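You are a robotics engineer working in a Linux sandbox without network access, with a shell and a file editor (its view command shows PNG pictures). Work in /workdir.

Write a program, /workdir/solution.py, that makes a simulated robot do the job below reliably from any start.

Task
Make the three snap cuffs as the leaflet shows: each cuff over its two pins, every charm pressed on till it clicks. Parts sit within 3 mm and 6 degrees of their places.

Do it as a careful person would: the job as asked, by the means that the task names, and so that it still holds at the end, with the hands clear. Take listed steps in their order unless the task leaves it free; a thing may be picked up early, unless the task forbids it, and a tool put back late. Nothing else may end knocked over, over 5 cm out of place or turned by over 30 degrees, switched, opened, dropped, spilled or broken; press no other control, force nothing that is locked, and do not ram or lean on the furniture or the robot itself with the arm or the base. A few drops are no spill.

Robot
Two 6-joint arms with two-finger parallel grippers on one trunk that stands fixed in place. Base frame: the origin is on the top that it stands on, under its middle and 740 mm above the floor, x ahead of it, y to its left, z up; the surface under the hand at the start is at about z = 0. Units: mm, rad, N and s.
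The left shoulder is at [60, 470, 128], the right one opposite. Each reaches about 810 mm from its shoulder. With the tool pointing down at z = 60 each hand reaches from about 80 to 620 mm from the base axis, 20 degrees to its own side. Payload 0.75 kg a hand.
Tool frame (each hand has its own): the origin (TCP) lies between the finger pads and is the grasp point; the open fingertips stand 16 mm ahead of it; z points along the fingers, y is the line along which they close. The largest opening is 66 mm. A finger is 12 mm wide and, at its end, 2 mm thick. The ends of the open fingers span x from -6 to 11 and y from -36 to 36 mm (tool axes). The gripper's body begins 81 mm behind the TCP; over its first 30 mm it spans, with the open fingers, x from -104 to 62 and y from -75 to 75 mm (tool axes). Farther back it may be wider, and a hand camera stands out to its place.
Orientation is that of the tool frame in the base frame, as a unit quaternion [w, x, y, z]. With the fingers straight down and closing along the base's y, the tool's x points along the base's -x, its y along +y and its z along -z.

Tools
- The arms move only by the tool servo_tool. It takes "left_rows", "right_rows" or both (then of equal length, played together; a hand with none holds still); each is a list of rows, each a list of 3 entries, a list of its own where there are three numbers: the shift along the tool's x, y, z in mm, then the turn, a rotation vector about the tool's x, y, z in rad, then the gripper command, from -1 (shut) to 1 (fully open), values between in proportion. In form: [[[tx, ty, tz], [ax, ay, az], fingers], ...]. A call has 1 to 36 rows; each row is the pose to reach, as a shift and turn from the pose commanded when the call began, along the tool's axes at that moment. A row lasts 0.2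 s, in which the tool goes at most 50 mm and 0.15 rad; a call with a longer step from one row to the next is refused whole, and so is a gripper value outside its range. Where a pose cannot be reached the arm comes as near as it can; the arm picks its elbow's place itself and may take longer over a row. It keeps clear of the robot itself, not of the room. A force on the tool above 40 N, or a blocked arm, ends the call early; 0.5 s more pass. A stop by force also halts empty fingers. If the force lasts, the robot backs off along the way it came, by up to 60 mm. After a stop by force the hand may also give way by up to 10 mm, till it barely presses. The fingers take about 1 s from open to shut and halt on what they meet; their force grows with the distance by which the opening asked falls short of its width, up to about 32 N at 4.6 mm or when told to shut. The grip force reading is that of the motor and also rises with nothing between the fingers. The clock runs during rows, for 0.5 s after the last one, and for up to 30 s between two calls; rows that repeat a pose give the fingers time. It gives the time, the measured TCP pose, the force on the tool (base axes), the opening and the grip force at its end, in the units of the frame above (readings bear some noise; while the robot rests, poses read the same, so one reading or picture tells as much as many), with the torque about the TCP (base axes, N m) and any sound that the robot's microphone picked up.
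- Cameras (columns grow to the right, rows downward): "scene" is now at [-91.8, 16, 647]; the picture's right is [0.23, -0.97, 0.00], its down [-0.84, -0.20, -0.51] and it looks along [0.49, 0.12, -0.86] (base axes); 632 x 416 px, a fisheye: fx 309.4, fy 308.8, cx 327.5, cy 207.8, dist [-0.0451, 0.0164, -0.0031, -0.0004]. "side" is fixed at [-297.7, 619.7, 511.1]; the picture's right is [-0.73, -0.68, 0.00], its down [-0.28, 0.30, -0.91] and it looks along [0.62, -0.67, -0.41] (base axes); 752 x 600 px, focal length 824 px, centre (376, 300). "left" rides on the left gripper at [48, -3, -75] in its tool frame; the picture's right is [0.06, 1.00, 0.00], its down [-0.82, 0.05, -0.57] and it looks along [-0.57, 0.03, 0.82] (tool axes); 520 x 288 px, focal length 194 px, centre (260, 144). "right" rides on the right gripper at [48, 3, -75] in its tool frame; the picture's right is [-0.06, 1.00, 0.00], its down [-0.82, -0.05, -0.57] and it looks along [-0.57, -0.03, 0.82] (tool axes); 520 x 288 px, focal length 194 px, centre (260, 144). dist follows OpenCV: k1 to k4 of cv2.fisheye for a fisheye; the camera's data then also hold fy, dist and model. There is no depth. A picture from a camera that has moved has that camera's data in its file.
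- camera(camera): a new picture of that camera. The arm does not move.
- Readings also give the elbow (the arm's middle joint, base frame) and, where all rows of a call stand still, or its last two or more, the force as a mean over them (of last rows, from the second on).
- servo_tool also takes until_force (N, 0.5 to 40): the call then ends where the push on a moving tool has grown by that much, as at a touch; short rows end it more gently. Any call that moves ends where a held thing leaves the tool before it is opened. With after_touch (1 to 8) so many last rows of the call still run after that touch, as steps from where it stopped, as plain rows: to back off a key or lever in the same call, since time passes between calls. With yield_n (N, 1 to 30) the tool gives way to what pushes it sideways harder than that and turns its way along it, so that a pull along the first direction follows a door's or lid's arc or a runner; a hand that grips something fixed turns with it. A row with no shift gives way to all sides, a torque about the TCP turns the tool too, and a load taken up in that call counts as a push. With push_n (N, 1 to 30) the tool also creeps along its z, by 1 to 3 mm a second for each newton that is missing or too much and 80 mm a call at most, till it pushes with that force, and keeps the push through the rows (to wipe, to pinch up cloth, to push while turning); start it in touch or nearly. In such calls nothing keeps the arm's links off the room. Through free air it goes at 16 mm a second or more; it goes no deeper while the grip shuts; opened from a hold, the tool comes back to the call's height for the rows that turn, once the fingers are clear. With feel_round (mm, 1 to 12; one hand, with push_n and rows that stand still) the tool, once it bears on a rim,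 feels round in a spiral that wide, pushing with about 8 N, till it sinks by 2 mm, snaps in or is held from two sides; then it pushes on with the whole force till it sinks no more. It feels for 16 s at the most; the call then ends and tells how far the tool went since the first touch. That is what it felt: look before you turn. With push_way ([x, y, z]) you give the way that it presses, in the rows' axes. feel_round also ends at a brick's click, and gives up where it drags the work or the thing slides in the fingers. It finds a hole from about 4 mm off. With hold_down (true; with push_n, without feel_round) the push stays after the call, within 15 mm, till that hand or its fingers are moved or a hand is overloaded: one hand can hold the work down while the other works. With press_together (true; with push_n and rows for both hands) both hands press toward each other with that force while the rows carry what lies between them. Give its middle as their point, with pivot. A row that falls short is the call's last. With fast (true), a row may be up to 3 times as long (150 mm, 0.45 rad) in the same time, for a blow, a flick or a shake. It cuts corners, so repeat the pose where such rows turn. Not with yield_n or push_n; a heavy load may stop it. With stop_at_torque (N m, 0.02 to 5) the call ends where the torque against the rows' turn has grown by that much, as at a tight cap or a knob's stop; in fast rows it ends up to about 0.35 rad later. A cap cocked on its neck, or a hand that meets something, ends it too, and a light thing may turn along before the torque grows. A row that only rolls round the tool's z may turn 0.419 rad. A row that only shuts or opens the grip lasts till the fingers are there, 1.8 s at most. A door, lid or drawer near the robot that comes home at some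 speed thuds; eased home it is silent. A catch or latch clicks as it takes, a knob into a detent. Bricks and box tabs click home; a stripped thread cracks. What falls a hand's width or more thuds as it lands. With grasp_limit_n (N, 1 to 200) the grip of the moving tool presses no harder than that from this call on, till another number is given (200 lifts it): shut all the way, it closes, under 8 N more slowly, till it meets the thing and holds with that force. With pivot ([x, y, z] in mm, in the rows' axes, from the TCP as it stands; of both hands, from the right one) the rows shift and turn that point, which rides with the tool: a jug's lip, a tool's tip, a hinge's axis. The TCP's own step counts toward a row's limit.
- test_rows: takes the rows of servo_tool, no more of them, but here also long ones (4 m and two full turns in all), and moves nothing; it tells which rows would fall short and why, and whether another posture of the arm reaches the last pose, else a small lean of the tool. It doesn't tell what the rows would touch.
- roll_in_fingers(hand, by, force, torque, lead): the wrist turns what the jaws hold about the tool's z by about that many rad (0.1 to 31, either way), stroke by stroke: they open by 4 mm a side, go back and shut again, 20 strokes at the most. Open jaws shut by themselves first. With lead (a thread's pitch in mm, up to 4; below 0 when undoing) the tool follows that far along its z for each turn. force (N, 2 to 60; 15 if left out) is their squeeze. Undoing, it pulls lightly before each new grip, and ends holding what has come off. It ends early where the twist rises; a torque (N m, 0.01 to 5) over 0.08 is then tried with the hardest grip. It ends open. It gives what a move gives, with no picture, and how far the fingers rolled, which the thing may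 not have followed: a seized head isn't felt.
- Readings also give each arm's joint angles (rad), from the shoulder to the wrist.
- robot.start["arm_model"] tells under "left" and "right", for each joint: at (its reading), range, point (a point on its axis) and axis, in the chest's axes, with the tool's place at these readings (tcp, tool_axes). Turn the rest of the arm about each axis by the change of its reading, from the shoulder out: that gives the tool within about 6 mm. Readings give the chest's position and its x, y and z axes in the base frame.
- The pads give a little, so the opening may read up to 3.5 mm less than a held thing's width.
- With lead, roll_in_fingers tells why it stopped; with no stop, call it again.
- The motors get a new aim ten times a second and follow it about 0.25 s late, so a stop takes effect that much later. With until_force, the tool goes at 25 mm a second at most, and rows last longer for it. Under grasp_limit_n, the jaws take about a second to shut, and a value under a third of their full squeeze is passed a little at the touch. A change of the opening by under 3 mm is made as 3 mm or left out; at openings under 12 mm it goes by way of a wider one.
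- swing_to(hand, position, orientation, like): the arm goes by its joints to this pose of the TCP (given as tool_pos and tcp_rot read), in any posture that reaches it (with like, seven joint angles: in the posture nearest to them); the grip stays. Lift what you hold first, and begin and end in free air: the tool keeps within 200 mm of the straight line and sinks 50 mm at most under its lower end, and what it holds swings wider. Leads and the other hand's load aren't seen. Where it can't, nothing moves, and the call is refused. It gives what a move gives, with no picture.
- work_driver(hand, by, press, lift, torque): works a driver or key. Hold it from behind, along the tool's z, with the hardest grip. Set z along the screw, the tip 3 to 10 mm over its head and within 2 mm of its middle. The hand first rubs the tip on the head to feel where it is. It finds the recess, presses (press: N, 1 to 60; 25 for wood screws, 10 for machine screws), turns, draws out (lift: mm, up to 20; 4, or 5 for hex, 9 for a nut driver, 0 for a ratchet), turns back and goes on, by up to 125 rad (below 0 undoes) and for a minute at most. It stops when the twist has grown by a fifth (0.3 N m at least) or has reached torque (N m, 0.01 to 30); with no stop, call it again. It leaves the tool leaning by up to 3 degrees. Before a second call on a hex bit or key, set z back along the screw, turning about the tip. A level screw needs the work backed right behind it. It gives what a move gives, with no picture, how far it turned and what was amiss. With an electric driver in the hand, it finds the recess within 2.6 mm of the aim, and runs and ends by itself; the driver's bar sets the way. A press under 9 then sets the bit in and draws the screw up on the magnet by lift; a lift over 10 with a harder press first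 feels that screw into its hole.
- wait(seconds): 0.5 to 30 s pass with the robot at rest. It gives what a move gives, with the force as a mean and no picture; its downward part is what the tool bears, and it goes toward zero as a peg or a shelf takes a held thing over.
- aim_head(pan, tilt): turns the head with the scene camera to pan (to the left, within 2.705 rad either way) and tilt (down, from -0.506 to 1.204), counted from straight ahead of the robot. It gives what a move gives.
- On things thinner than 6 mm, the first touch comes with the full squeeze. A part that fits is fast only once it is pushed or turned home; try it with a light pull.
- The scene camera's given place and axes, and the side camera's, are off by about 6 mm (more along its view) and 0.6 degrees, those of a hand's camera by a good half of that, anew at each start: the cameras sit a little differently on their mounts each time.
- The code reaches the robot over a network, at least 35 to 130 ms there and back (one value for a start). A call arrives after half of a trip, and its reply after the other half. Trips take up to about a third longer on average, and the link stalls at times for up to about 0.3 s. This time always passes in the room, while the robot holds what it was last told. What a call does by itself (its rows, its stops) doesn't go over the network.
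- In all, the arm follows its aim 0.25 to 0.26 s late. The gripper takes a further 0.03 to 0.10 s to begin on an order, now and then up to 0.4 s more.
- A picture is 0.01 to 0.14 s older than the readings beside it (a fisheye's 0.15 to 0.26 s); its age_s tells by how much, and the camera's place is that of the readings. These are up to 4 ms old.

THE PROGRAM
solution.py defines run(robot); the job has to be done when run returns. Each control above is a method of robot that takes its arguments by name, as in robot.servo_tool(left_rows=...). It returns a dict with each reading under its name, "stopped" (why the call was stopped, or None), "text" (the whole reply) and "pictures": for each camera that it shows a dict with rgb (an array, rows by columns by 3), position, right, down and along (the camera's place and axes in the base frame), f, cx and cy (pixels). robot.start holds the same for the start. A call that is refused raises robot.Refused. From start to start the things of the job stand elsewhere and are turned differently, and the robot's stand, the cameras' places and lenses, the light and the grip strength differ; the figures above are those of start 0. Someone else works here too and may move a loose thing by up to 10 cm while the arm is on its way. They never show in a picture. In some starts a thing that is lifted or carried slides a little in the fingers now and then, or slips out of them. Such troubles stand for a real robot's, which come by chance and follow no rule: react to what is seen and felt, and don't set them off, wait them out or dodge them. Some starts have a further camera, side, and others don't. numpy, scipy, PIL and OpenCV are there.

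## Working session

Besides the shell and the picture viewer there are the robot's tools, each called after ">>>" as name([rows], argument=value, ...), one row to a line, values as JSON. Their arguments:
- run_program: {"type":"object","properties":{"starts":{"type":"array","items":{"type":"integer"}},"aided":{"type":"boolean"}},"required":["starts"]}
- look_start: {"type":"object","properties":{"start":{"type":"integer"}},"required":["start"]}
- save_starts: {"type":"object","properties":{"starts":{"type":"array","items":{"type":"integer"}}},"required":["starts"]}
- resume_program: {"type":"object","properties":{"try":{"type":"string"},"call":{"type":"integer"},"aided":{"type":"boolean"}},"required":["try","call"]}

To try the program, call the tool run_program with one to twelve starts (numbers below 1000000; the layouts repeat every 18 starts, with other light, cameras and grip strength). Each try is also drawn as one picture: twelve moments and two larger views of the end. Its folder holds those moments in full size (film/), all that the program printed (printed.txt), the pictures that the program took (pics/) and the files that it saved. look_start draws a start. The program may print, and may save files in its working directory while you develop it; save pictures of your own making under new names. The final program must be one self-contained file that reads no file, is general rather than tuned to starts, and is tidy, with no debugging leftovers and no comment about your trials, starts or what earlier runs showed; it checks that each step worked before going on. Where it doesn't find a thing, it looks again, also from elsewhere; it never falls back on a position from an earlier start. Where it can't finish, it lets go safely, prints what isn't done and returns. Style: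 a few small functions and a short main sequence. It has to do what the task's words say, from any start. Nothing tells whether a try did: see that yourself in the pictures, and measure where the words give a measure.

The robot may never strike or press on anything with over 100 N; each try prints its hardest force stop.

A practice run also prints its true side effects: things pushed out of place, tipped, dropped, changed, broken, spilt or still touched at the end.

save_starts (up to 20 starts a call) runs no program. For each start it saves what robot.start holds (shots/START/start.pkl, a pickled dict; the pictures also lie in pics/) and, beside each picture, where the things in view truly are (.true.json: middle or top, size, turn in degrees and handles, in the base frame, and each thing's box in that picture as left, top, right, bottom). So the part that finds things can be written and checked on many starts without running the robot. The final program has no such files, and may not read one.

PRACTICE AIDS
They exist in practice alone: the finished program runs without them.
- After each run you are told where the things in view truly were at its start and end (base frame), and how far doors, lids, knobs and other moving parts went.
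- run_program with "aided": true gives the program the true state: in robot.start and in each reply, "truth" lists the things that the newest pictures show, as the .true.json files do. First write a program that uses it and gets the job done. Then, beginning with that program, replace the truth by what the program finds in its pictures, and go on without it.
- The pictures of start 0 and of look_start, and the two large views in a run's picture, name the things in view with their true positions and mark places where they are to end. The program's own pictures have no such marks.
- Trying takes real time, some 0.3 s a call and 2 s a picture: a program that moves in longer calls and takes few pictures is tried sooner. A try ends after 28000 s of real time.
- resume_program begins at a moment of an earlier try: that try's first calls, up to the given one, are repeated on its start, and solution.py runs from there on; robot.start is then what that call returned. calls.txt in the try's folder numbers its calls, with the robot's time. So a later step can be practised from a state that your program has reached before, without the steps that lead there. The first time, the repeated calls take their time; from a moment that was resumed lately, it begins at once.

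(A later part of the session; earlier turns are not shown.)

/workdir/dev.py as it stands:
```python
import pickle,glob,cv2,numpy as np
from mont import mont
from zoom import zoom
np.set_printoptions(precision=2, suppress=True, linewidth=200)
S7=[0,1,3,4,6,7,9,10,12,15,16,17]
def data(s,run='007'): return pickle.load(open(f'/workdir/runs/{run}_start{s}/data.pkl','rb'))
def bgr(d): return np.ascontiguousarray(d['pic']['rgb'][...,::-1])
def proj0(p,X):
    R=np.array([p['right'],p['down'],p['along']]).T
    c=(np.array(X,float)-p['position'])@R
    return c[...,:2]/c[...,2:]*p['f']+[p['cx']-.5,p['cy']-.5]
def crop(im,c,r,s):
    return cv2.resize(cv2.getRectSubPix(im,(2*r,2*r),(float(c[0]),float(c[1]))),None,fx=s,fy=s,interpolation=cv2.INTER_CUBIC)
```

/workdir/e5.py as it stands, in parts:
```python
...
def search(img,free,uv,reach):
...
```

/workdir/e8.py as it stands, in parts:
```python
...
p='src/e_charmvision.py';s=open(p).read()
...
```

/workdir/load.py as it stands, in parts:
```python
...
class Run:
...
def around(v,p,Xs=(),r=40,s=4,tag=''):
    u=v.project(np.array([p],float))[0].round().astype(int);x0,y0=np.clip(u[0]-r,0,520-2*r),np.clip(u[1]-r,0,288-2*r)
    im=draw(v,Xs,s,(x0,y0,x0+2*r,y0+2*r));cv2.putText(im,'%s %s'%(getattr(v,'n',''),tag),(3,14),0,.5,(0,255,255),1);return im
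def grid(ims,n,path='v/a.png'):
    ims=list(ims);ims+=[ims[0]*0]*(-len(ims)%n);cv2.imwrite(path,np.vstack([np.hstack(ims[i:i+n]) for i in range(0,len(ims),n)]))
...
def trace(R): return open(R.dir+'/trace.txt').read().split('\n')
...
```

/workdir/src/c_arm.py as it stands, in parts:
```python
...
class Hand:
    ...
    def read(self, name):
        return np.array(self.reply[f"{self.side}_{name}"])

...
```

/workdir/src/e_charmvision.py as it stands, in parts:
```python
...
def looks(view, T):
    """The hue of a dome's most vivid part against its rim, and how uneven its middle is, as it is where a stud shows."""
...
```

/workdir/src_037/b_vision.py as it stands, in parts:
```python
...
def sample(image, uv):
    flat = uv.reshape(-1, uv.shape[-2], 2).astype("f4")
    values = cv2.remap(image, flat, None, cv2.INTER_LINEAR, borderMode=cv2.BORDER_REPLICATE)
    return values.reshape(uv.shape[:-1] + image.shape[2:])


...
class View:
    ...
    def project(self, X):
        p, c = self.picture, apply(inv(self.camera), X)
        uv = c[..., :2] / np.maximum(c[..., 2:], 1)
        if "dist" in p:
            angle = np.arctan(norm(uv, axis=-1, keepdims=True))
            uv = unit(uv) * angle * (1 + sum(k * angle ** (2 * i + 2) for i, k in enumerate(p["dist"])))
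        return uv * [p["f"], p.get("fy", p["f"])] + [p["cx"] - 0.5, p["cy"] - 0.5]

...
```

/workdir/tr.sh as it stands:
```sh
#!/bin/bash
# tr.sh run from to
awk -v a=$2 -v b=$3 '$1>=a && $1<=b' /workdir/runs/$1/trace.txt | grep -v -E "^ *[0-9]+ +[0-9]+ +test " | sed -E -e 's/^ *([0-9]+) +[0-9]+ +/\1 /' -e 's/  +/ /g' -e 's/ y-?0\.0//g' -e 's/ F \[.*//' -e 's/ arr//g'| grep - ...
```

```bash
cd /workdir; cp good_037.py solution.py; for s in 212 213 214; do echo == $s; grep -E "DROP|STOP|topple" runs/040_start$s/trace.txt | sed -E 's/  +/ /g' | cut -c1-130; done; grep -E "topple" runs/040_start215/trace.txt runs/039_start205/trace.txt| sed -E 's/  +/ /g' | cut -c1-130
```

```text
== 212
 143 240 DROP teal [ 405. -131.3 57.1] TRUE teal [396.0, -129.0, 4.0] t0
 211 331 DROP yellow [331.6 -48.3 50.9] TRUE yellow [330.0, -46.0, 20.0] t142
 662 958 DROP teal [399.5 -45.2 53.8] TRUE teal [389.0, -26.0, 4.0] t0
 776 1115 DROP red [ 185.9 -128. 51.2] TRUE red [185.0, -129.0, 7.0] t180
 867 1236 DROP white [313. -88.7 53.1] TRUE white [307.0, -86.0, 30.0] t0
 992 1427 DROP white [313.7 -91.5 57.4] TRUE white [308.0, -87.0, 30.0] t0
1084 1555 DROP red [262.8 -72.3 51.2] TRUE red [255.0, -71.0, 30.0] t0
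1169 1680 DROP purple [301.3 -81.3 55.7] TRUE purple [296.0, -83.0, 30.0] t23
1235 1768 DROP green [ 214.6 -151. 56.6] TRUE green [206.0, -148.0, 4.0] t0
1305 1862 DROP purple [301.8 -86.1 55. ] TRUE purple [280.0, -77.0, 19.0] t180
== 213
 193 320 DROP teal [ 369.6 -159.2 57.8] TRUE teal [380.0, -158.0, 4.0] t0
 294 454 DROP yellow [ 339.2 -166.5 52.7] TRUE yellow [358.0, -145.0, 7.0] t180
 427 672 DROP teal [ 350.3 -136.9 58. ] TRUE teal [358.0, -136.0, 4.0] t0
 606 955 DROP red [276.1 -68.6 57.9] TRUE red [282.0, -55.0, 19.0] t180
 698 1085 DROP white [239.4 -90.4 57. ] TRUE purple [212.0, -87.0, 7.0] t0
1589 2376 DROP red [284.4 16.3 56.4] TRUE red [280.0, 25.0, 20.0] t144
1748 2636 >> STOP stopped in row 2 (left hand): the force on the tool passed its limit at 40 N (the readings are from after the st
1777 2681 DROP purple [201.9 -89.7 59.9] TRUE purple [215.0, -90.0, 7.0] t0
1838 2766 DROP green [257.3 -61.2 54.3] TRUE purple [258.0, -44.0, 31.0] t0
1855 2785 topple Charm(on edge T(205.5 -109.7 9.5 y9.6 t59) n2)
1864 2802 topple -> [198.5 -93.1 9.5]
1984 2969 DROP purple [213.8 -56.2 56.4] TRUE white [213.0, -99.0, 4.0] t0
== 214
 166 273 DROP teal [156.6 -88.4 58.8] TRUE teal [157.0, -93.0, 4.0] t0
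 261 393 DROP yellow [305. -89.9 54.3] TRUE teal [301.0, -95.0, 31.0] t0
 458 712 DROP teal [ 298.9 -109.4 59.5] TRUE teal [301.0, -94.0, 31.0] t0
 592 909 DROP red [ 265.9 -118.3 52.8] TRUE red [280.0, -119.0, 20.0] t145
 690 1046 DROP white [ 185. -177.4 55. ] TRUE white [208.0, -205.0, 4.0] t0
 753 1130 DROP white [250. -50. 48.7] TRUE white [230.0, -57.0, 19.0] t169
 932 1412 topple Charm(on edge T(376.0 -146.0 9.5 y0.3 t83) n1)
 942 1432 topple -> [ 375.7 -127.5 9.5]
1017 1560 DROP red [310.4 -69. 59.2] TRUE yellow [302.0, -60.0, 31.0] t0
1031 1577 topple Charm(on edge T(491.0 -95.0 9.5 y-51.7 t83) n1)
1043 1600 topple -> [ 489.4 -108.2 9.5]
1085 1666 topple Charm(on edge T(493.6 -136.4 9.5 y-2.2 t63) n2)
1088 1673 topple -> [ 484.8 -127.1 9.5]
1094 1679 topple Charm(on edge T(493.4 -136.5 12.8 y-9.7 t63) n2)
1097 1684 topple -> [ 484.6 -126.9 12.8]
1103 1689 topple Charm(on edge T(493.4 -136.4 12.5 y-12.0 t64) n2)
1106 1694 topple -> [ 484.6 -126.7 12.5]
1235 1856 DROP purple [ 133.3 -214.7 50.1] TRUE purple [139.0, -210.0, 4.0] t0
1309 1953 DROP green [216.5 -67.5 57.8] TRUE green [219.0, -70.0, 30.0] t4
1344 2013 >> STOP stopped in row 7 (right hand): the force on the tool passed its limit at 43 N (the readings are from after the s
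1669 2507 DROP purple [224.6 -49. 58.7] TRUE purple [236.0, -42.0, 21.0] t49
1914 2831 >> STOP stopped in row 6 (right hand): the force on the tool passed its limit at 46 N (the readings are from after the s
1941 2865 >> STOP stopped in row 7 (right hand): the force on the tool passed its limit at 40 N (the readings are from after the s
1967 2900 >> STOP stopped in row 7 (right hand): the force on the tool passed its limit at 42 N (the readings are from after the s
1993 2933 >> STOP stopped in row 7 (right hand): the force on the tool passed its limit at 40 N (the readings are from after the s
2021 2969 >> STOP stopped in row 6 (right hand): the force on the tool passed its limit at 40 N (the readings are from after the s
2051 3009 >> STOP stopped in row 8 (right hand): the force on the tool passed its limit at 40 N (the readings are from after the s
2169 3187 >> STOP stopped in row 6 (right hand): the force on the tool passed its limit at 44 N (the readings are from after the s
2325 3417 >> STOP stopped in row 6 (right hand): the force on the tool passed its limit at 50 N (the readings are from after the s
```

```bash
cd /workdir; X="park|grip -> 32|spot|rim|settle|no hand|inspect \[|move|approach|close_on [LR]|set_down|quarter|fetch"; echo 212; ./tr.sh 040_start212 211 260 "$X" 230 | head -9; echo 213;  ./tr.sh 040_start213 698 1000 "$X|None TRUE (teal|red|yellow|green)" 150 | head -42; echo; ./tr.sh 040_start213 1730 1750 "park|spot|rim" 120
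```

```text
212
211 DROP yellow [331.6 -48.3 50.9] TRUE yellow [330.0, -46.0, 20.0] t142
211 let_go 
216 survey -> v216 T(312.0 -14.0 0.0 t0) (158,-310,0.0) (186,-130,0.0) (268,-244,0.0) (276,-32,0.4) (276,2,0.4) (288,158,0.3) (308,84,0.7) (308,110,0.4) (310,-140,0.4) (310,-112,0.7) (326,-234,0.0) (336,-394,0.0) (372,-16,0.4) (38
216 set_charm brown 1
225 inspect -> Charm(white T(475.5 -213.6 9.5 t0) n3) TRUE white [468.0, -210.0, 7.0] t0
234 inspect -> Charm(white T(315.6 -229.0 21.0 t0) n3) TRUE white [308.0, -225.0, 18.0] t0
239 inspect -> None TRUE yellow [330.0, -46.0, 20.0] t142
250 inspect -> Charm(red T(261.5 -239.7 18.0 t0) n3) TRUE red [255.0, -237.0, 15.0] t0
259 inspect -> Charm(red T(184.6 -128.1 9.5 t0) n3) TRUE red [177.0, -125.0, 7.0] t0
213
698 DROP white [239.4 -90.4 57. ] TRUE purple [212.0, -87.0, 7.0] t0
698 let_go 
703 survey -> v703 T(294.0 -12.0 0.0 t0) (158,-34,0.0) (198,-118,0.0) (204,-86,0.0) (238,-116,0.7) (238,94,0.6) (244,186,0.2) (258,-28,0.4) (268,6,0.4
703 set_charm black 1
712 inspect -> Charm(white T(196.9 -121.5 6.5 t0) n3) TRUE white [208.0, -120.0, 4.0] t0
712 pick Charm(white T(196.9 -121.5 6.5 t0) n3) 
719 grip -> 0 8.80
726 close_on !! Trouble('a charm is no longer where it was seen')
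726 pick !! Trouble('a charm is no longer where it was seen')
726 set_charm !! Trouble('a charm is no longer where it was seen')
726 let_go 
731 survey -> v731 T(294.0 -12.0 0.0 t0) (158,-36,0.0) (204,-90,0.0) (212,-110,0.0) (218,90,0.6) (222,-126,0.6) (236,-122,0.7) (238,90,0.6) (244,-66,0
731 set_charm black 1
737 inspect -> Charm(white T(429.8 -85.9 9.5 t0) n2) TRUE white [440.0, -84.0, 7.0] t0
737 pick Charm(white T(429.8 -85.9 9.5 t0) n2) 
746 grip -> 0 17.50
746 close_on -> T(-1.1 -0.0 -5.2 y-118.3 t12)
747 pick -> [R T(-1.1 -0.0 -5.2 y-118.3 t12)]
747 insert R T(-1.1 -0.0 -5.2 y-118.3 t12) black 1
750 rings -> v750 black T(294.8 -11.0 20.0 y89.2 t0) [ 0.8 1. 0. 0. -0. -0.8] 0.68
766 press -> False 28.0:-3 28.1:1 27.9:2 27.7:3 27.5:8 27.5:9 27.2:7 27.0:15 26.9:11 26.6:14 26.2:16 25.3:20 25.2:18 25.1:21 26.5:-3 dxy [-1. -1.7 -2.
767 grip -> 30 30.40
768 insert -> False
777 inspect -> Charm(white T(294.1 -29.4 35.2 t0) n3) TRUE white [305.0, -28.0, 32.0] t0
777 push_home Charm(None T(294.0 -29.0 34.5 t0) n0)
782 grip -> 4 4.50
792 >> heard: snap
793 press -> True 38.8:-3 38.9:1 38.8:2 38.7:5 38.7:4 38.4:13 38.4:13 37.2:15 37.4:0 dxy [-0.1 0.1 -1.6 0.1 -0.1 -0. ]
795 push_home -> True
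804 inspect -> Charm(purple T(201.2 -88.2 9.5 t0) n3) TRUE white [216.0, -108.0, 10.0] t90
829 inspect -> Charm(purple T(155.9 -34.3 9.5 t0) n2) TRUE purple [167.0, -33.0, 7.0] t0
868 inspect -> Charm(upside down T(271.1 -57.3 21.9 t0) n3) TRUE red [282.0, -55.0, 19.0] t180
868 turn_over Charm(upside down T(271.1 -57.3 21.9 t0) n3)
868 pick Charm(upside down T(271.1 -57.3 21.9 t0) n3) 
877 grip -> 0 17.50
877 close_on -> T(0.0 0.0 -4.7 y-177.4 t0)
878 pick -> [R T(0.0 0.0 -4.7 y-177.4 t0)]
878 stage R T(0.0 0.0 -4.7 y-177.4 t0) [39 -46]
884 grip -> 30 30.40
885 stage -> [Charm(None T(180.0 -240.0 9.5 t0) n0) 92.45]
891 grip -> 0 17.50
891 close_on -> T(2.7 -0.0 -3.5 y-88.2 t39)

1730 grip -> 32 31.80
1732 grip -> 4 3.80
1739 settle -> [ 0.3 -0.1 0.1 -0.1 0. -0. ]
1740 move T(294.0 37.4 37.0 y118.5 t0) miss [ 0.3 0.1 -2.2 0.3 0. -0. ]
1748 >> heard: snap
1748 >> STOP stopped in row 2 (left hand): the force on the tool passed its limit at 40 N (the readings are from after t
1749 move T(293.0 38.7 38.5 y118.5 t0) miss [-0.5 0.7 0.2 0.2 0.1 -0.1]
1749 press -> True 39.2:1 39.3:-1 39.1:-0 38.6:10 38.7:6 38.4:14 38.5:12 38.5:13 38.5:-2 38.3:1 dxy [-0.7 1.4 -0.7 0.5 0
1750 move T(293.6 38.0 53.3 y118.6 t0) miss [-1.1 0.6 3.9 -0.1 0.2 0. ]
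```

```bash
cd /workdir; X="park|grip -> 32|spot|rim|settle|no hand|inspect \[|move|close_on [LR]|set_down|quarter|fetch"; ./tr.sh 040_start214 1017 1112 "$X" 130 | head -42; echo; ./tr.sh 040_start214 1309 1362 "park|spot|rim|settle|grip -> 32" 130 | cut -c1-130
```

```text
1017 DROP red [310.4 -69. 59.2] TRUE yellow [302.0, -60.0, 31.0] t0
1017 let_go 
1022 survey -> v1022 T(252.0 -60.0 0.0 t0) (68,-332,0.0) (216,-80,0.6) (216,-46,0.6) (228,-114,0.7) (228,-80,0.6) (228,-46,0.6) (2
1022 set_charm black 3
1024 approach -> R yaw 11 (-30) lean -24
1031 inspect -> Charm(on edge T(491.0 -95.0 9.5 y-51.7 t83) n1) TRUE red [496.0, -95.0, 9.0] t90
1031 topple Charm(on edge T(491.0 -95.0 9.5 y-51.7 t83) n1)
1033 approach -> R yaw -19 (-60) lean -36
1034 grip -> 38 37.70
1034 push_aside R T(494.3 -94.0 14.5 y160.9 t36)
1043 push_aside -> [ 489.4 -108.2 14.5]
1043 topple -> [ 489.4 -108.2 9.5]
1045 approach -> R yaw 40 (0) lean -24
1049 inspect -> Charm(red T(495.0 -116.4 6.5 t0) n2) TRUE red [496.0, -117.0, 10.0] t90
1049 pick Charm(red T(495.0 -116.4 6.5 t0) n2) 
1051 approach -> R yaw 9 (-30) lean -36
1060 approach -> R yaw -21 (-60) lean -36
1067 push_aside R T(495.9 -116.2 1.8 y-170.9 t36)
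1074 push_aside -> [ 498.3 -131. 1.8]
1074 pick !! Ungrippable('a charm could not be gripped')
1074 set_charm !! Ungrippable('a charm could not be gripped')
1074 let_go 
1079 survey -> v1079 T(252.0 -60.0 0.0 t0) (68,-332,0.0) (216,-80,0.6) (216,-46,0.6) (228,-82,0.6) (228,-48,0.6) (252,-188,0.4) (2
1079 set_charm black 3
1081 approach -> R yaw 22 (-15) lean -24
1085 inspect -> Charm(on edge T(493.6 -136.4 9.5 y-2.2 t63) n2) TRUE red [497.0, -137.0, 10.0] t90
1085 topple Charm(on edge T(493.6 -136.4 9.5 y-2.2 t63) n2)
1087 approach -> R yaw 52 (15) lean -36
1088 grip -> 38 37.70
1088 push_aside R T(496.7 -136.3 14.5 y-127.6 t36)
1088 push_aside -> [ 484.8 -127.1 14.5]
1088 topple -> [ 484.8 -127.1 9.5]
1090 approach -> R yaw 39 (0) lean -24
1094 inspect -> Charm(on edge T(493.4 -136.5 12.8 y-9.7 t63) n2) TRUE red [497.0, -137.0, 10.0] t90
1094 topple Charm(on edge T(493.4 -136.5 12.8 y-9.7 t63) n2)
1096 approach -> R yaw 52 (15) lean -36
1097 grip -> 38 37.70
1097 push_aside R T(496.5 -136.1 17.8 y-127.6 t36)
1097 push_aside -> [ 484.6 -126.9 17.8]
1097 topple -> [ 484.6 -126.9 12.8]
1099 approach -> R yaw 54 (15) lean -24
1103 inspect -> Charm(on edge T(493.4 -136.4 12.5 y-12.0 t64) n2) TRUE red [497.0, -137.0, 10.0] t90

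1309 DROP green [216.5 -67.5 57.8] TRUE green [219.0, -70.0, 30.0] t4
1309 let_go 
1311 move T(300.0 -470.0 260.0 y180.0 t0) miss [ 3.5 -1.8 3.6 -0.5 -0.5 0.6]
1314 survey -> v1314 T(252.0 -60.0 0.0 t0) (214,-46,0.6) (216,-62,0.4) (228,-46,0.5) (228,-10,0.6) (230,-74,0.4) (250,-162,0.6) (2
1314 set_charm beige 1
1314 fetch green
1314 inspect [230. -74. 12.]
1316 move T(231.6 -70.3 57.0 y-113.2 t0) miss [-1.5 2.9 7.7 1.1 0.1 -0.1]
1316 approach -> R yaw 67 (0) lean 0
1323 inspect -> Charm(green T(212.4 -58.8 9.5 t0) n3) TRUE green [219.0, -70.0, 30.0] t4
1323 fetch -> Charm(green T(212.4 -58.8 9.5 t0) n3)
1323 pick Charm(green T(212.4 -58.8 9.5 t0) n3) 
1325 approach -> R yaw 145 (75) lean 0
1326 close_on R T(212.4 -58.8 9.5 t0)
1328 move T(209.1 -64.9 16.4 y-35.3 t0) miss [-1.7 -4.5 -7.9 -1.1 0.2 0.2]
1329 move T(209.1 -64.9 16.4 y-35.3 t0) miss [-1.7 -4.6 -7.9 -1.2 0.4 0. ]
1330 move T(209.1 -64.9 4.4 y-35.3 t0) miss [ -2.2 -5. -20.1 -2. 0.9 0. ]
1333 move T(215.4 -59.0 30.5 y174.7 t0) miss [-2.1 -1.6 -5.2 -0.6 0.2 -0.2]
1333 approach -> R yaw -5 (-75) lean 0
1334 close_on R T(212.4 -58.8 9.5 t0)
1336 move T(213.0 -61.1 16.6 y174.7 t0) miss [ -9.1 -6.6 -16.9 -2.4 1.8 -0.2]
1337 move T(213.0 -61.1 16.6 y174.7 t0) miss [ -8.8 -5.7 -16.6 -2.3 1.7 -0.3]
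1338 move T(213.0 -61.1 4.6 y174.7 t0) miss [-14.9 -5.7 -24.8 -3. 2.2 0.2]
1339 move T(228.0 -55.4 49.4 y174.4 t4) miss [ 4.6 4.5 11.2 1.6 -0.9 -0. ]
1339 push_aside R T(212.4 -58.8 4.5 y-35.3 t0)
1342 move T(212.4 -58.8 16.5 y-35.3 t0) miss [ 0. -3. -6.6 -0.8 0.1 0.5]
1343 move T(212.4 -58.8 16.5 y-35.3 t0) miss [-0.1 -3.1 -6.1 -0.9 0.2 0.6]
1344 >> STOP stopped in row 7 (right hand): the force on the tool passed its limit at 43 N (the readings are from after the stop);
1344 move T(212.4 -58.8 4.5 y-35.3 t0) miss [ -0.3 -4.1 -17.1 -1.7 0.4 1.1]
1345 move T(196.5 -77.5 21.6 y-36.4 t2) miss [-4.4 -4.8 -7.1 -1.3 0.8 -0.2]
1347 push_aside -> [203.8 -71. 4.5]
1347 pick !! Ungrippable('a charm could not be gripped')
1347 set_charm !! Ungrippable('a charm could not be gripped')
1347 let_go 
1349 move T(300.0 -470.0 260.0 y180.0 t0) miss [ 2.8 -0. 3. -1.1 -0.3 0. ]
1352 survey -> v1352 T(252.0 -60.0 0.0 t0) (232,-30,0.4) (234,-66,0.6) (236,-100,0.4) (252,-188,0.4) (252,66,0.4) (390,-248,0.0)
1352 set_charm beige 1
1352 fetch green
1352 inspect [ 390. -248. 12.]
1354 move T(391.8 -244.4 57.0 y-116.1 t0) miss [-1.9 -5.3 -0.5 -0.4 -0.4 -0.1]
1354 approach -> R yaw 64 (30) lean 0
1361 inspect -> Charm(purple T(384.9 -244.0 9.5 t0) n3) TRUE purple [388.0, -244.0, 7.0] t0
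1361 inspect [232. -30. 12.]
```

```bash
cd /workdir; ./tr.sh 040_start214 1317 1323 "park" 130;./tr.sh 040_start214 1046 1049 "park" 130; ./tr.sh 040_start212 235 239 "park" 130; echo; ./tr.sh 040_start213 712 726 "park|grip -> 32" 130; python - <<'E'
import re,glob
for f in sorted(glob.glob('runs/040_*/trace.txt')):
    L=open(f).read().split('\n')
    for i,l in enumerate(L):
        if re.search(r'close_on [LR] T\(\S+ \S+ 6.5',l):
            out=[]
            for m in L[i+1:i+16]:
                if 'close_on' in m: out.append('OK' if '->' in m and 'None' not in m else 'FAIL');break
                if 'pick' in m or 'approach' in m or 'push_aside' in m: out.append('FAIL');break
                g=re.search(r'move T\(\S+ \S+ (\S+) \S+ t(\d+)\) miss \[\s*(\S+)\s+(\S+)\s+(\S+)',m)
                if g and float(g[1])<8: out.append('z%s t%s miss %s %s %s'%g.groups())
                g=re.search(r'settle -> \[\s*(\S+)\s+(\S+)\s+(\S+)',m)
                if g and out: out.append('s %s %s %s'%g.groups())
                g=re.search(r'grip -> 0 (\S+)',m)
                if g: out.append('w'+g[1])
            print(f[14:17],l.split()[0],l.split()[3],' | '.join(out))
E
cat > t.py <<'E'
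from load import *
ims=[]
R=Run('040_start214');p=np.array([215,-70,33.])
for n in [n for n in R.looks if 1316<n<1330]: ims.append(around(R.v(n),p,r=50,s=3))
R=Run('040_start212');p=np.array([337,-50,22.])
for n in sorted(R.looks):
    v=R.v(n) if 225<n<660 and norm(R.looks[n]['camera'][:3,3]-p)<165 else None
    if v and sample(v.free,v.project(p[None]))[0]>.9: ims.append(around(v,p,r=50,s=3))
print(len(ims));grid(ims[:12],4)
E
python t.py
```

```text
1317 spot -> v1317 [[-14. 13. 0.]]
1320 spot -> v1320 [[-6. 3. 0.] [12. -7. 0.]]
1323 spot -> v1323 [[-7. 2. 0.]]
1323 rim -> [v1317 v1320 v1323] T(212.4 -58.8 11.6 y-0.4 t12) [-3.6 2.2 -0.4] 0.62
1323 inspect -> Charm(green T(212.4 -58.8 9.5 t0) n3) TRUE green [219.0, -70.0, 30.0] t4
1323 fetch -> Charm(green T(212.4 -58.8 9.5 t0) n3)
1323 pick Charm(green T(212.4 -58.8 9.5 t0) n3) 
1046 spot -> v1046 [[ 5. -8. 0.]]
1049 spot -> v1049 [[-3. -2. 0.]]
1049 rim -> [v1046 v1049] T(495.0 -116.4 7.1 y-0.1 t8) [ 0.6 -0.2 -2.4] 0.78
1049 inspect -> Charm(red T(495.0 -116.4 6.5 t0) n2) TRUE red [496.0, -117.0, 10.0] t90
1049 fetch -> Charm(red T(495.0 -116.4 6.5 t0) n2)
1049 pick Charm(red T(495.0 -116.4 6.5 t0) n2) 
238 move T(290.4 154.8 57.0 y126.2 t0) miss [-1.4 -5.5 2.7 -1.2 0.2 -0.1]
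238 approach -> L yaw -54 (0) lean 0
239 spot -> v239 []
239 spot -> v239 [[-1. 12. 0.] [19. 10. 0.]] standing
239 spot -> v239 [[-1. 12. 0.] [19. 10. 0.] [ 21. -22. 0.]] standing
239 inspect -> None TRUE yellow [330.0, -46.0, 20.0] t142
239 inspect [ 268. -244. 12.]

712 spot -> v712 [[1. 2. 0.]]
712 rim -> [v706 v709 v712] T(196.9 -121.5 5.4 t4) [ 0.9 1.5 -6.6] 0.81
712 inspect -> Charm(white T(196.9 -121.5 6.5 t0) n3) TRUE white [208.0, -120.0, 4.0] t0
712 fetch -> Charm(white T(196.9 -121.5 6.5 t0) n3)
712 pick Charm(white T(196.9 -121.5 6.5 t0) n3) 
714 approach -> R yaw 54 (-15) lean 0
715 close_on R T(196.9 -121.5 6.5 t0)
716 spot -> v716 [[0. 0. 0.]] lying
716 rim -> [v716] T(196.9 -121.5 6.5 t1) [-0. 0. 0.] 0.75
717 settle -> [-0.6 -0.7 -1. -0.1 0.2 0.1]
718 move T(196.9 -121.5 1.5 y-126.5 t0) miss [ 0.8 0. 0.2 -0. -0.1 0.1]
718 settle -> [ 0.8 0. 0.2 -0. -0.1 0.1]
719 grip -> 0 8.80
723 approach -> R yaw 24 (-45) lean 0
724 close_on R T(196.9 -121.5 6.5 t0)
725 spot -> v725 [] lying
726 close_on !! Trouble('a charm is no longer where it was seen')
726 pick !! Trouble('a charm is no longer where it was seen')
726 set_charm !! Trouble('a charm is no longer where it was seen')
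726 let_go 
212 679 R z1.6 t12 miss -0.2 0.2 -1.5 | s -0.1 0.2 -1.3 | w17.60 | OK
212 924 R z1.5 t0 miss -0.4 0.7 1. | s -0.4 -0.8 0.2 | w17.70 | OK
212 1252 R z1.5 t0 miss -0.5 -0.5 0.5 | s -0.5 -0.5 0.5 | w17.70 | OK
212 1410 R z1.5 t0 miss 0. 0.5 0.2 | s 0. 0.5 0.2 | w17.60 | OK
213 210 R z1.5 t0 miss 0.3 0.1 0.4 | s 0.3 0.1 0.4 | w17.80 | OK
213 444 R z1.6 t12 miss -1.1 -0.2 -0.8 | s -0.8 -0.4 -0.8 | w11.20 | FAIL
213 454 R z1.6 t12 miss -1.6 0.5 -10.1 | FAIL
213 715 R z1.5 t0 miss 0.8 0. 0.2 | s 0.8 0. 0.2 | w8.80 | FAIL
213 724 R FAIL
214 183 R z1.5 t0 miss -0.6 -0.4 0.6 | s -0.6 -0.4 0.6 | w17.40 | OK
214 742 R z1.5 t0 miss -0.4 0.3 -0.5 | s -0.4 0.3 -0.5 | w18.10 | OK
214 1052 R z1.9 t36 miss 0.3 -0.7 -4.6 | FAIL
214 1061 R z1.9 t36 miss 0.4 -2.6 -6.2 | FAIL
214 1144 R z1.5 t0 miss -1.5 -0.9 1. | s 0.5 0.1 0.2 | w17.80 | OK
214 1252 R z1.5 t0 miss 0.4 0.4 0.3 | s 0.4 0.4 0.3 | w17.40 | OK
215 203 R z1.5 t0 miss 0.3 -0.2 -0.9 | s 0.3 -0.2 -0.9 | w17.60 | OK
215 373 R z1.7 t24 miss -0.6 -0.2 -2.6 | s -1.1 -0.4 -2.4 | FAIL
215 388 R z1.7 t24 miss -0.3 -2.2 -2.3 | s 0.8 -0.5 -2.3 | w12.80 | FAIL
215 608 R z1.5 t0 miss 0.2 -0. -0.5 | s 0.2 -0. -0.5 | w17.60 | OK
215 796 R z1.5 t0 miss -0.1 -1.6 -0.9 | s -0.2 -0.8 -0.7 | w17.20 | OK
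215 878 R z1.5 t0 miss -0.3 -0.6 -0.4 | s -0.3 -0.6 -0.4 | w17.20 | OK
215 1089 R z1.5 t0 miss 2. 1.7 0.2 | s 0.6 0.3 -0.1 | w8.80 | FAIL
215 1099 R z1.5 t0 miss -1.3 -1.4 -11.5 | FAIL
215 1218 R z1.5 t0 miss -0.4 -0.6 0.2 | s -0.4 -0.6 0.2 | w17.20 | OK
15
```

View /workdir/v/a.png

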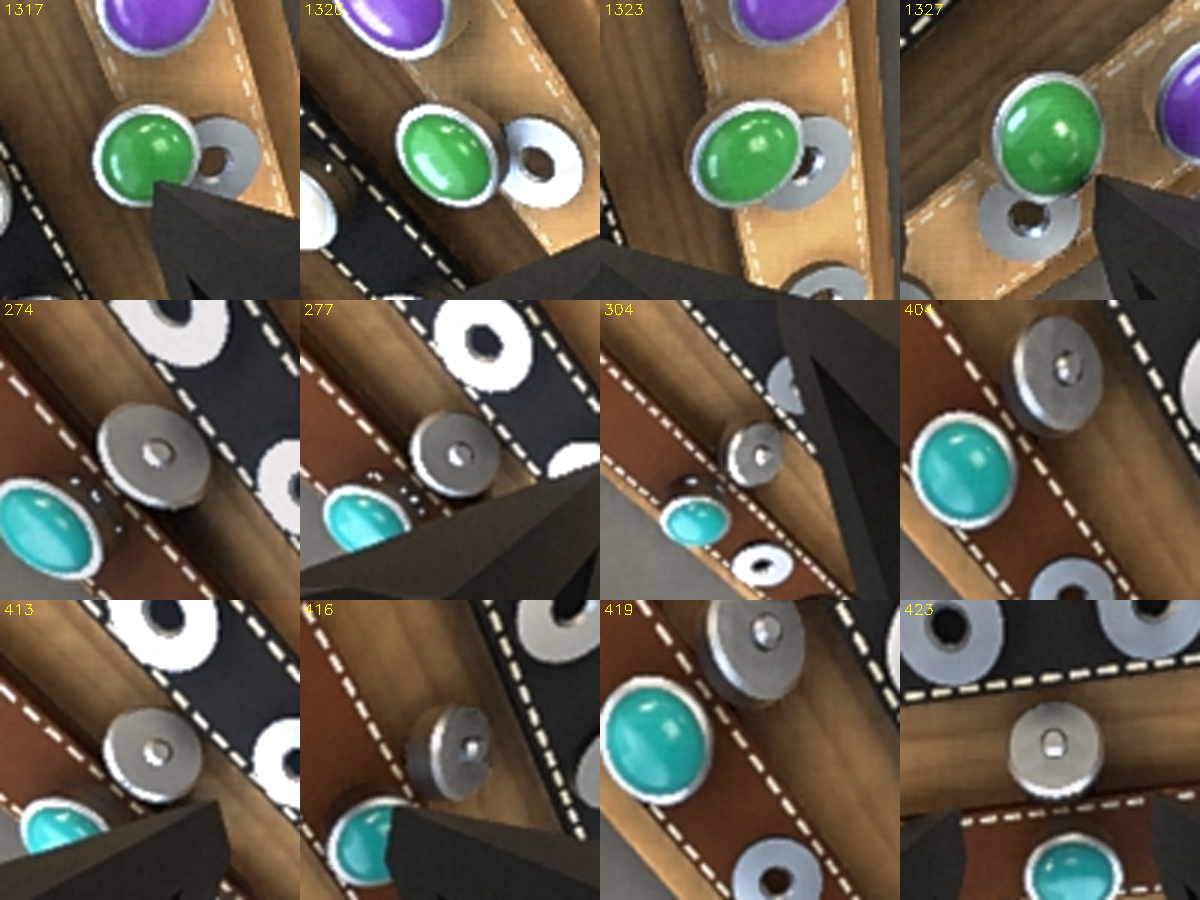

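```bash
cd /workdir; ./tr.sh 040_start212 402 452 "park|grip -> 32|spot.*\[\]" 130 | head -50; grep -c "TRUE yellow" runs/040_start212/trace.txt; ./tr.sh 040_start213 440 446 "park|grip -> 32" 130;./tr.sh 040_start215 1084 1094 "park|grip -> 32" 130
```

```text
403 approach -> R yaw 56 (0) lean 0
404 spot -> v404 [[ 8. -17. 0.] [ 5. 21. 0.] [-19. -20. 0.]]
407 spot -> v407 [[ 7. -8. 0.]]
409 move T(408.4 -34.8 51.5 y-123.8 t0) miss [ 1.4 -0.9 3.8 0.1 0. -0. ]
410 spot -> v410 [[-6. 2. 0.]]
410 rim -> [v404 v407 v410] T(358.0 -14.2 27.9 t1) [-2.5 -6.7 18.4] 0.92
413 spot -> v413 [[ 7. -1. 0.]]
419 spot -> v419 [[0. 0. 0.]]
419 rim -> [v404 v413 v419] T(335.8 -49.2 23.7 y0.2 t35) [-0.7 -0.7 14.2] 0.76
419 inspect -> Charm(upside down T(335.8 -49.2 23.7 y0.2 t35) n3) TRUE teal [351.0, -45.0, 31.0] t0
419 turn_over Charm(upside down T(335.8 -49.2 23.7 y0.2 t35) n3)
419 pick Charm(upside down T(335.8 -49.2 23.7 y0.2 t35) n3) 
421 approach -> R yaw -3 (-60) lean 0
422 close_on R T(335.8 -49.2 23.7 y0.2 t35)
423 spot -> v423 [[1. 0. 0.]] lying
423 rim -> [v423] T(336.6 -49.3 23.7 y0.1 t5) [-0.2 -0.1 -0. ] 0.92
426 settle -> [-0.3 0.4 -1.2 0.1 -0. -0.2]
427 move T(338.6 -49.3 19.1 y176.6 t0) miss [-1. -1. -4.2 -0.4 0.4 -0.1]
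430 approach -> R yaw 27 (-30) lean -12
431 close_on R T(335.8 -49.2 23.7 y0.2 t35)
432 spot -> v432 [[ 0. -1. 0.]] lying
432 rim -> [v432] T(336.0 -49.4 23.7 y0.4 t28) [ 0.3 0.8 -0. ] 0.97
433 settle -> [-0.2 0.1 0.8 0.1 0.1 -0.1]
434 move T(338.6 -49.1 17.8 y-153.4 t12) miss [ 0.2 -0.9 -5.8 -0.5 0.3 0.1]
435 pick !! Ungrippable('a charm could not be gripped')
435 turn_over !! Ungrippable('a charm could not be gripped')
437 move T(300.0 -470.0 260.0 y180.0 t0) miss [ 0.7 1. 4.5 -1. -0.5 -0.2]
439 move T(148.0 93.6 126.9 y71.3 t12) miss [-4.5 -4.7 6.3 -1.4 1. 0. ]
439 approach -> L yaw -109 (-30) lean -12
440 grip -> 66 66.00
441 spot -> v441 [[ 15.5 -22. 0. ]] lying
441 rim -> [v441] T(276.6 6.2 9.7 y1.4 t18) [ 1.1 -1.8 0.2] 0.56
441 spot -> v441 [[ 14. -20.5 0. ]] standing
441 spot -> v441 [[-10. 17. 0.] [ 14. -20.5 0. ]] standing
445 approach -> R yaw 8 (0) lean 0
446 grip -> 66 66.00
447 spot -> v447 [[-13. -5.5 0. ]] lying
447 rim -> [v447] T(487.2 -256.0 9.7 t2) [ 0.2 -0.5 0.2] 1.00
447 spot -> v447 [[-13. -5.5 0. ]] standing
447 spot -> v447 [[-13. -5.5 0. ]] standing
449 move T(340.0 -130.0 129.5 y-129.5 t0) miss [-0.7 3.2 -6.6 -0.1 1. 0.3]
449 approach -> R yaw 51 (0) lean 0
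450 grip -> 66 66.00
451 spot -> v451 [[-5.5 -7. 0. ] [-8.5 12.5 0. ]] standing
451 spot -> v451 [[-5.5 -7. 0. ] [-8.5 12.5 0. ] [-22. -10. 0.]] standing
451 spot -> v451 [[-7. 12.5 0. ]] standing
451 spot -> v451 [[-7. 12.5 0. ] [-16. -7. 0.]] standing
451 spot -> v451 [[-14.5 2. 0. ] [18.5 11. 0. ] [-2.5 21.5 0. ] [-16. 21.5 0. ]] standing
451 spot -> v451 [[ 8. -11.5 0. ] [-14.5 2. 0. ] [18.5 11. 0. ] [-2.5 21.5 0. ] [-16. 21.5 0. ]] standing
451 spot -> v451 [[-19. 11. 0.] [ -7. -22. 0.]] standing
9
441 spot -> v441 [[ 2. -2. 0.]]
441 rim -> [v435 v438 v441] T(347.5 -138.3 6.9 t1) [ 1.5 0.7 -5.1] 1.00
441 inspect -> Charm(teal T(347.5 -138.3 6.5 t0) n3) TRUE teal [358.0, -136.0, 4.0] t0
441 fetch -> Charm(teal T(347.5 -138.3 6.5 t0) n3)
441 pick Charm(teal T(347.5 -138.3 6.5 t0) n3) 
443 approach -> R yaw 94 (45) lean -12
444 close_on R T(347.5 -138.3 6.5 t0)
445 spot -> v445 [[0. 0. 0.]] lying
445 rim -> [v445] T(347.7 -137.7 6.5 t1) [0.3 0.6 0. ] 1.00
446 settle -> [-0.3 0.5 -0.4 0.2 0.2 -0. ]
1086 spot -> v1086 [[ 1. -2. 0.]]
1086 rim -> [v1080 v1083 v1086] T(373.8 -115.9 6.9 t4) [ 0.8 1.1 -5.1] 0.83
1086 inspect -> Charm(green T(373.8 -115.9 6.5 t0) n3) TRUE green [385.0, -120.0, 4.0] t0
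1086 fetch -> Charm(green T(373.8 -115.9 6.5 t0) n3)
1086 pick Charm(green T(373.8 -115.9 6.5 t0) n3) 
1088 approach -> R yaw -12 (-60) lean 0
1089 close_on R T(373.8 -115.9 6.5 t0)
1090 spot -> v1090 [[1. 0. 0.]] lying
1090 rim -> [v1090] T(373.8 -116.2 6.5 t1) [-0.9 -0.3 0. ] 0.86
1091 settle -> [-0.9 -0.4 -0.4 0.1 0. 0.2]
1092 move T(373.8 -116.2 1.5 y168.5 t0) miss [ 2. 1.7 0.2 0.3 -0.3 -0.3]
1093 settle -> [ 0.6 0.3 -0.1 0.1 -0.1 0. ]
1094 grip -> 0 8.80
```

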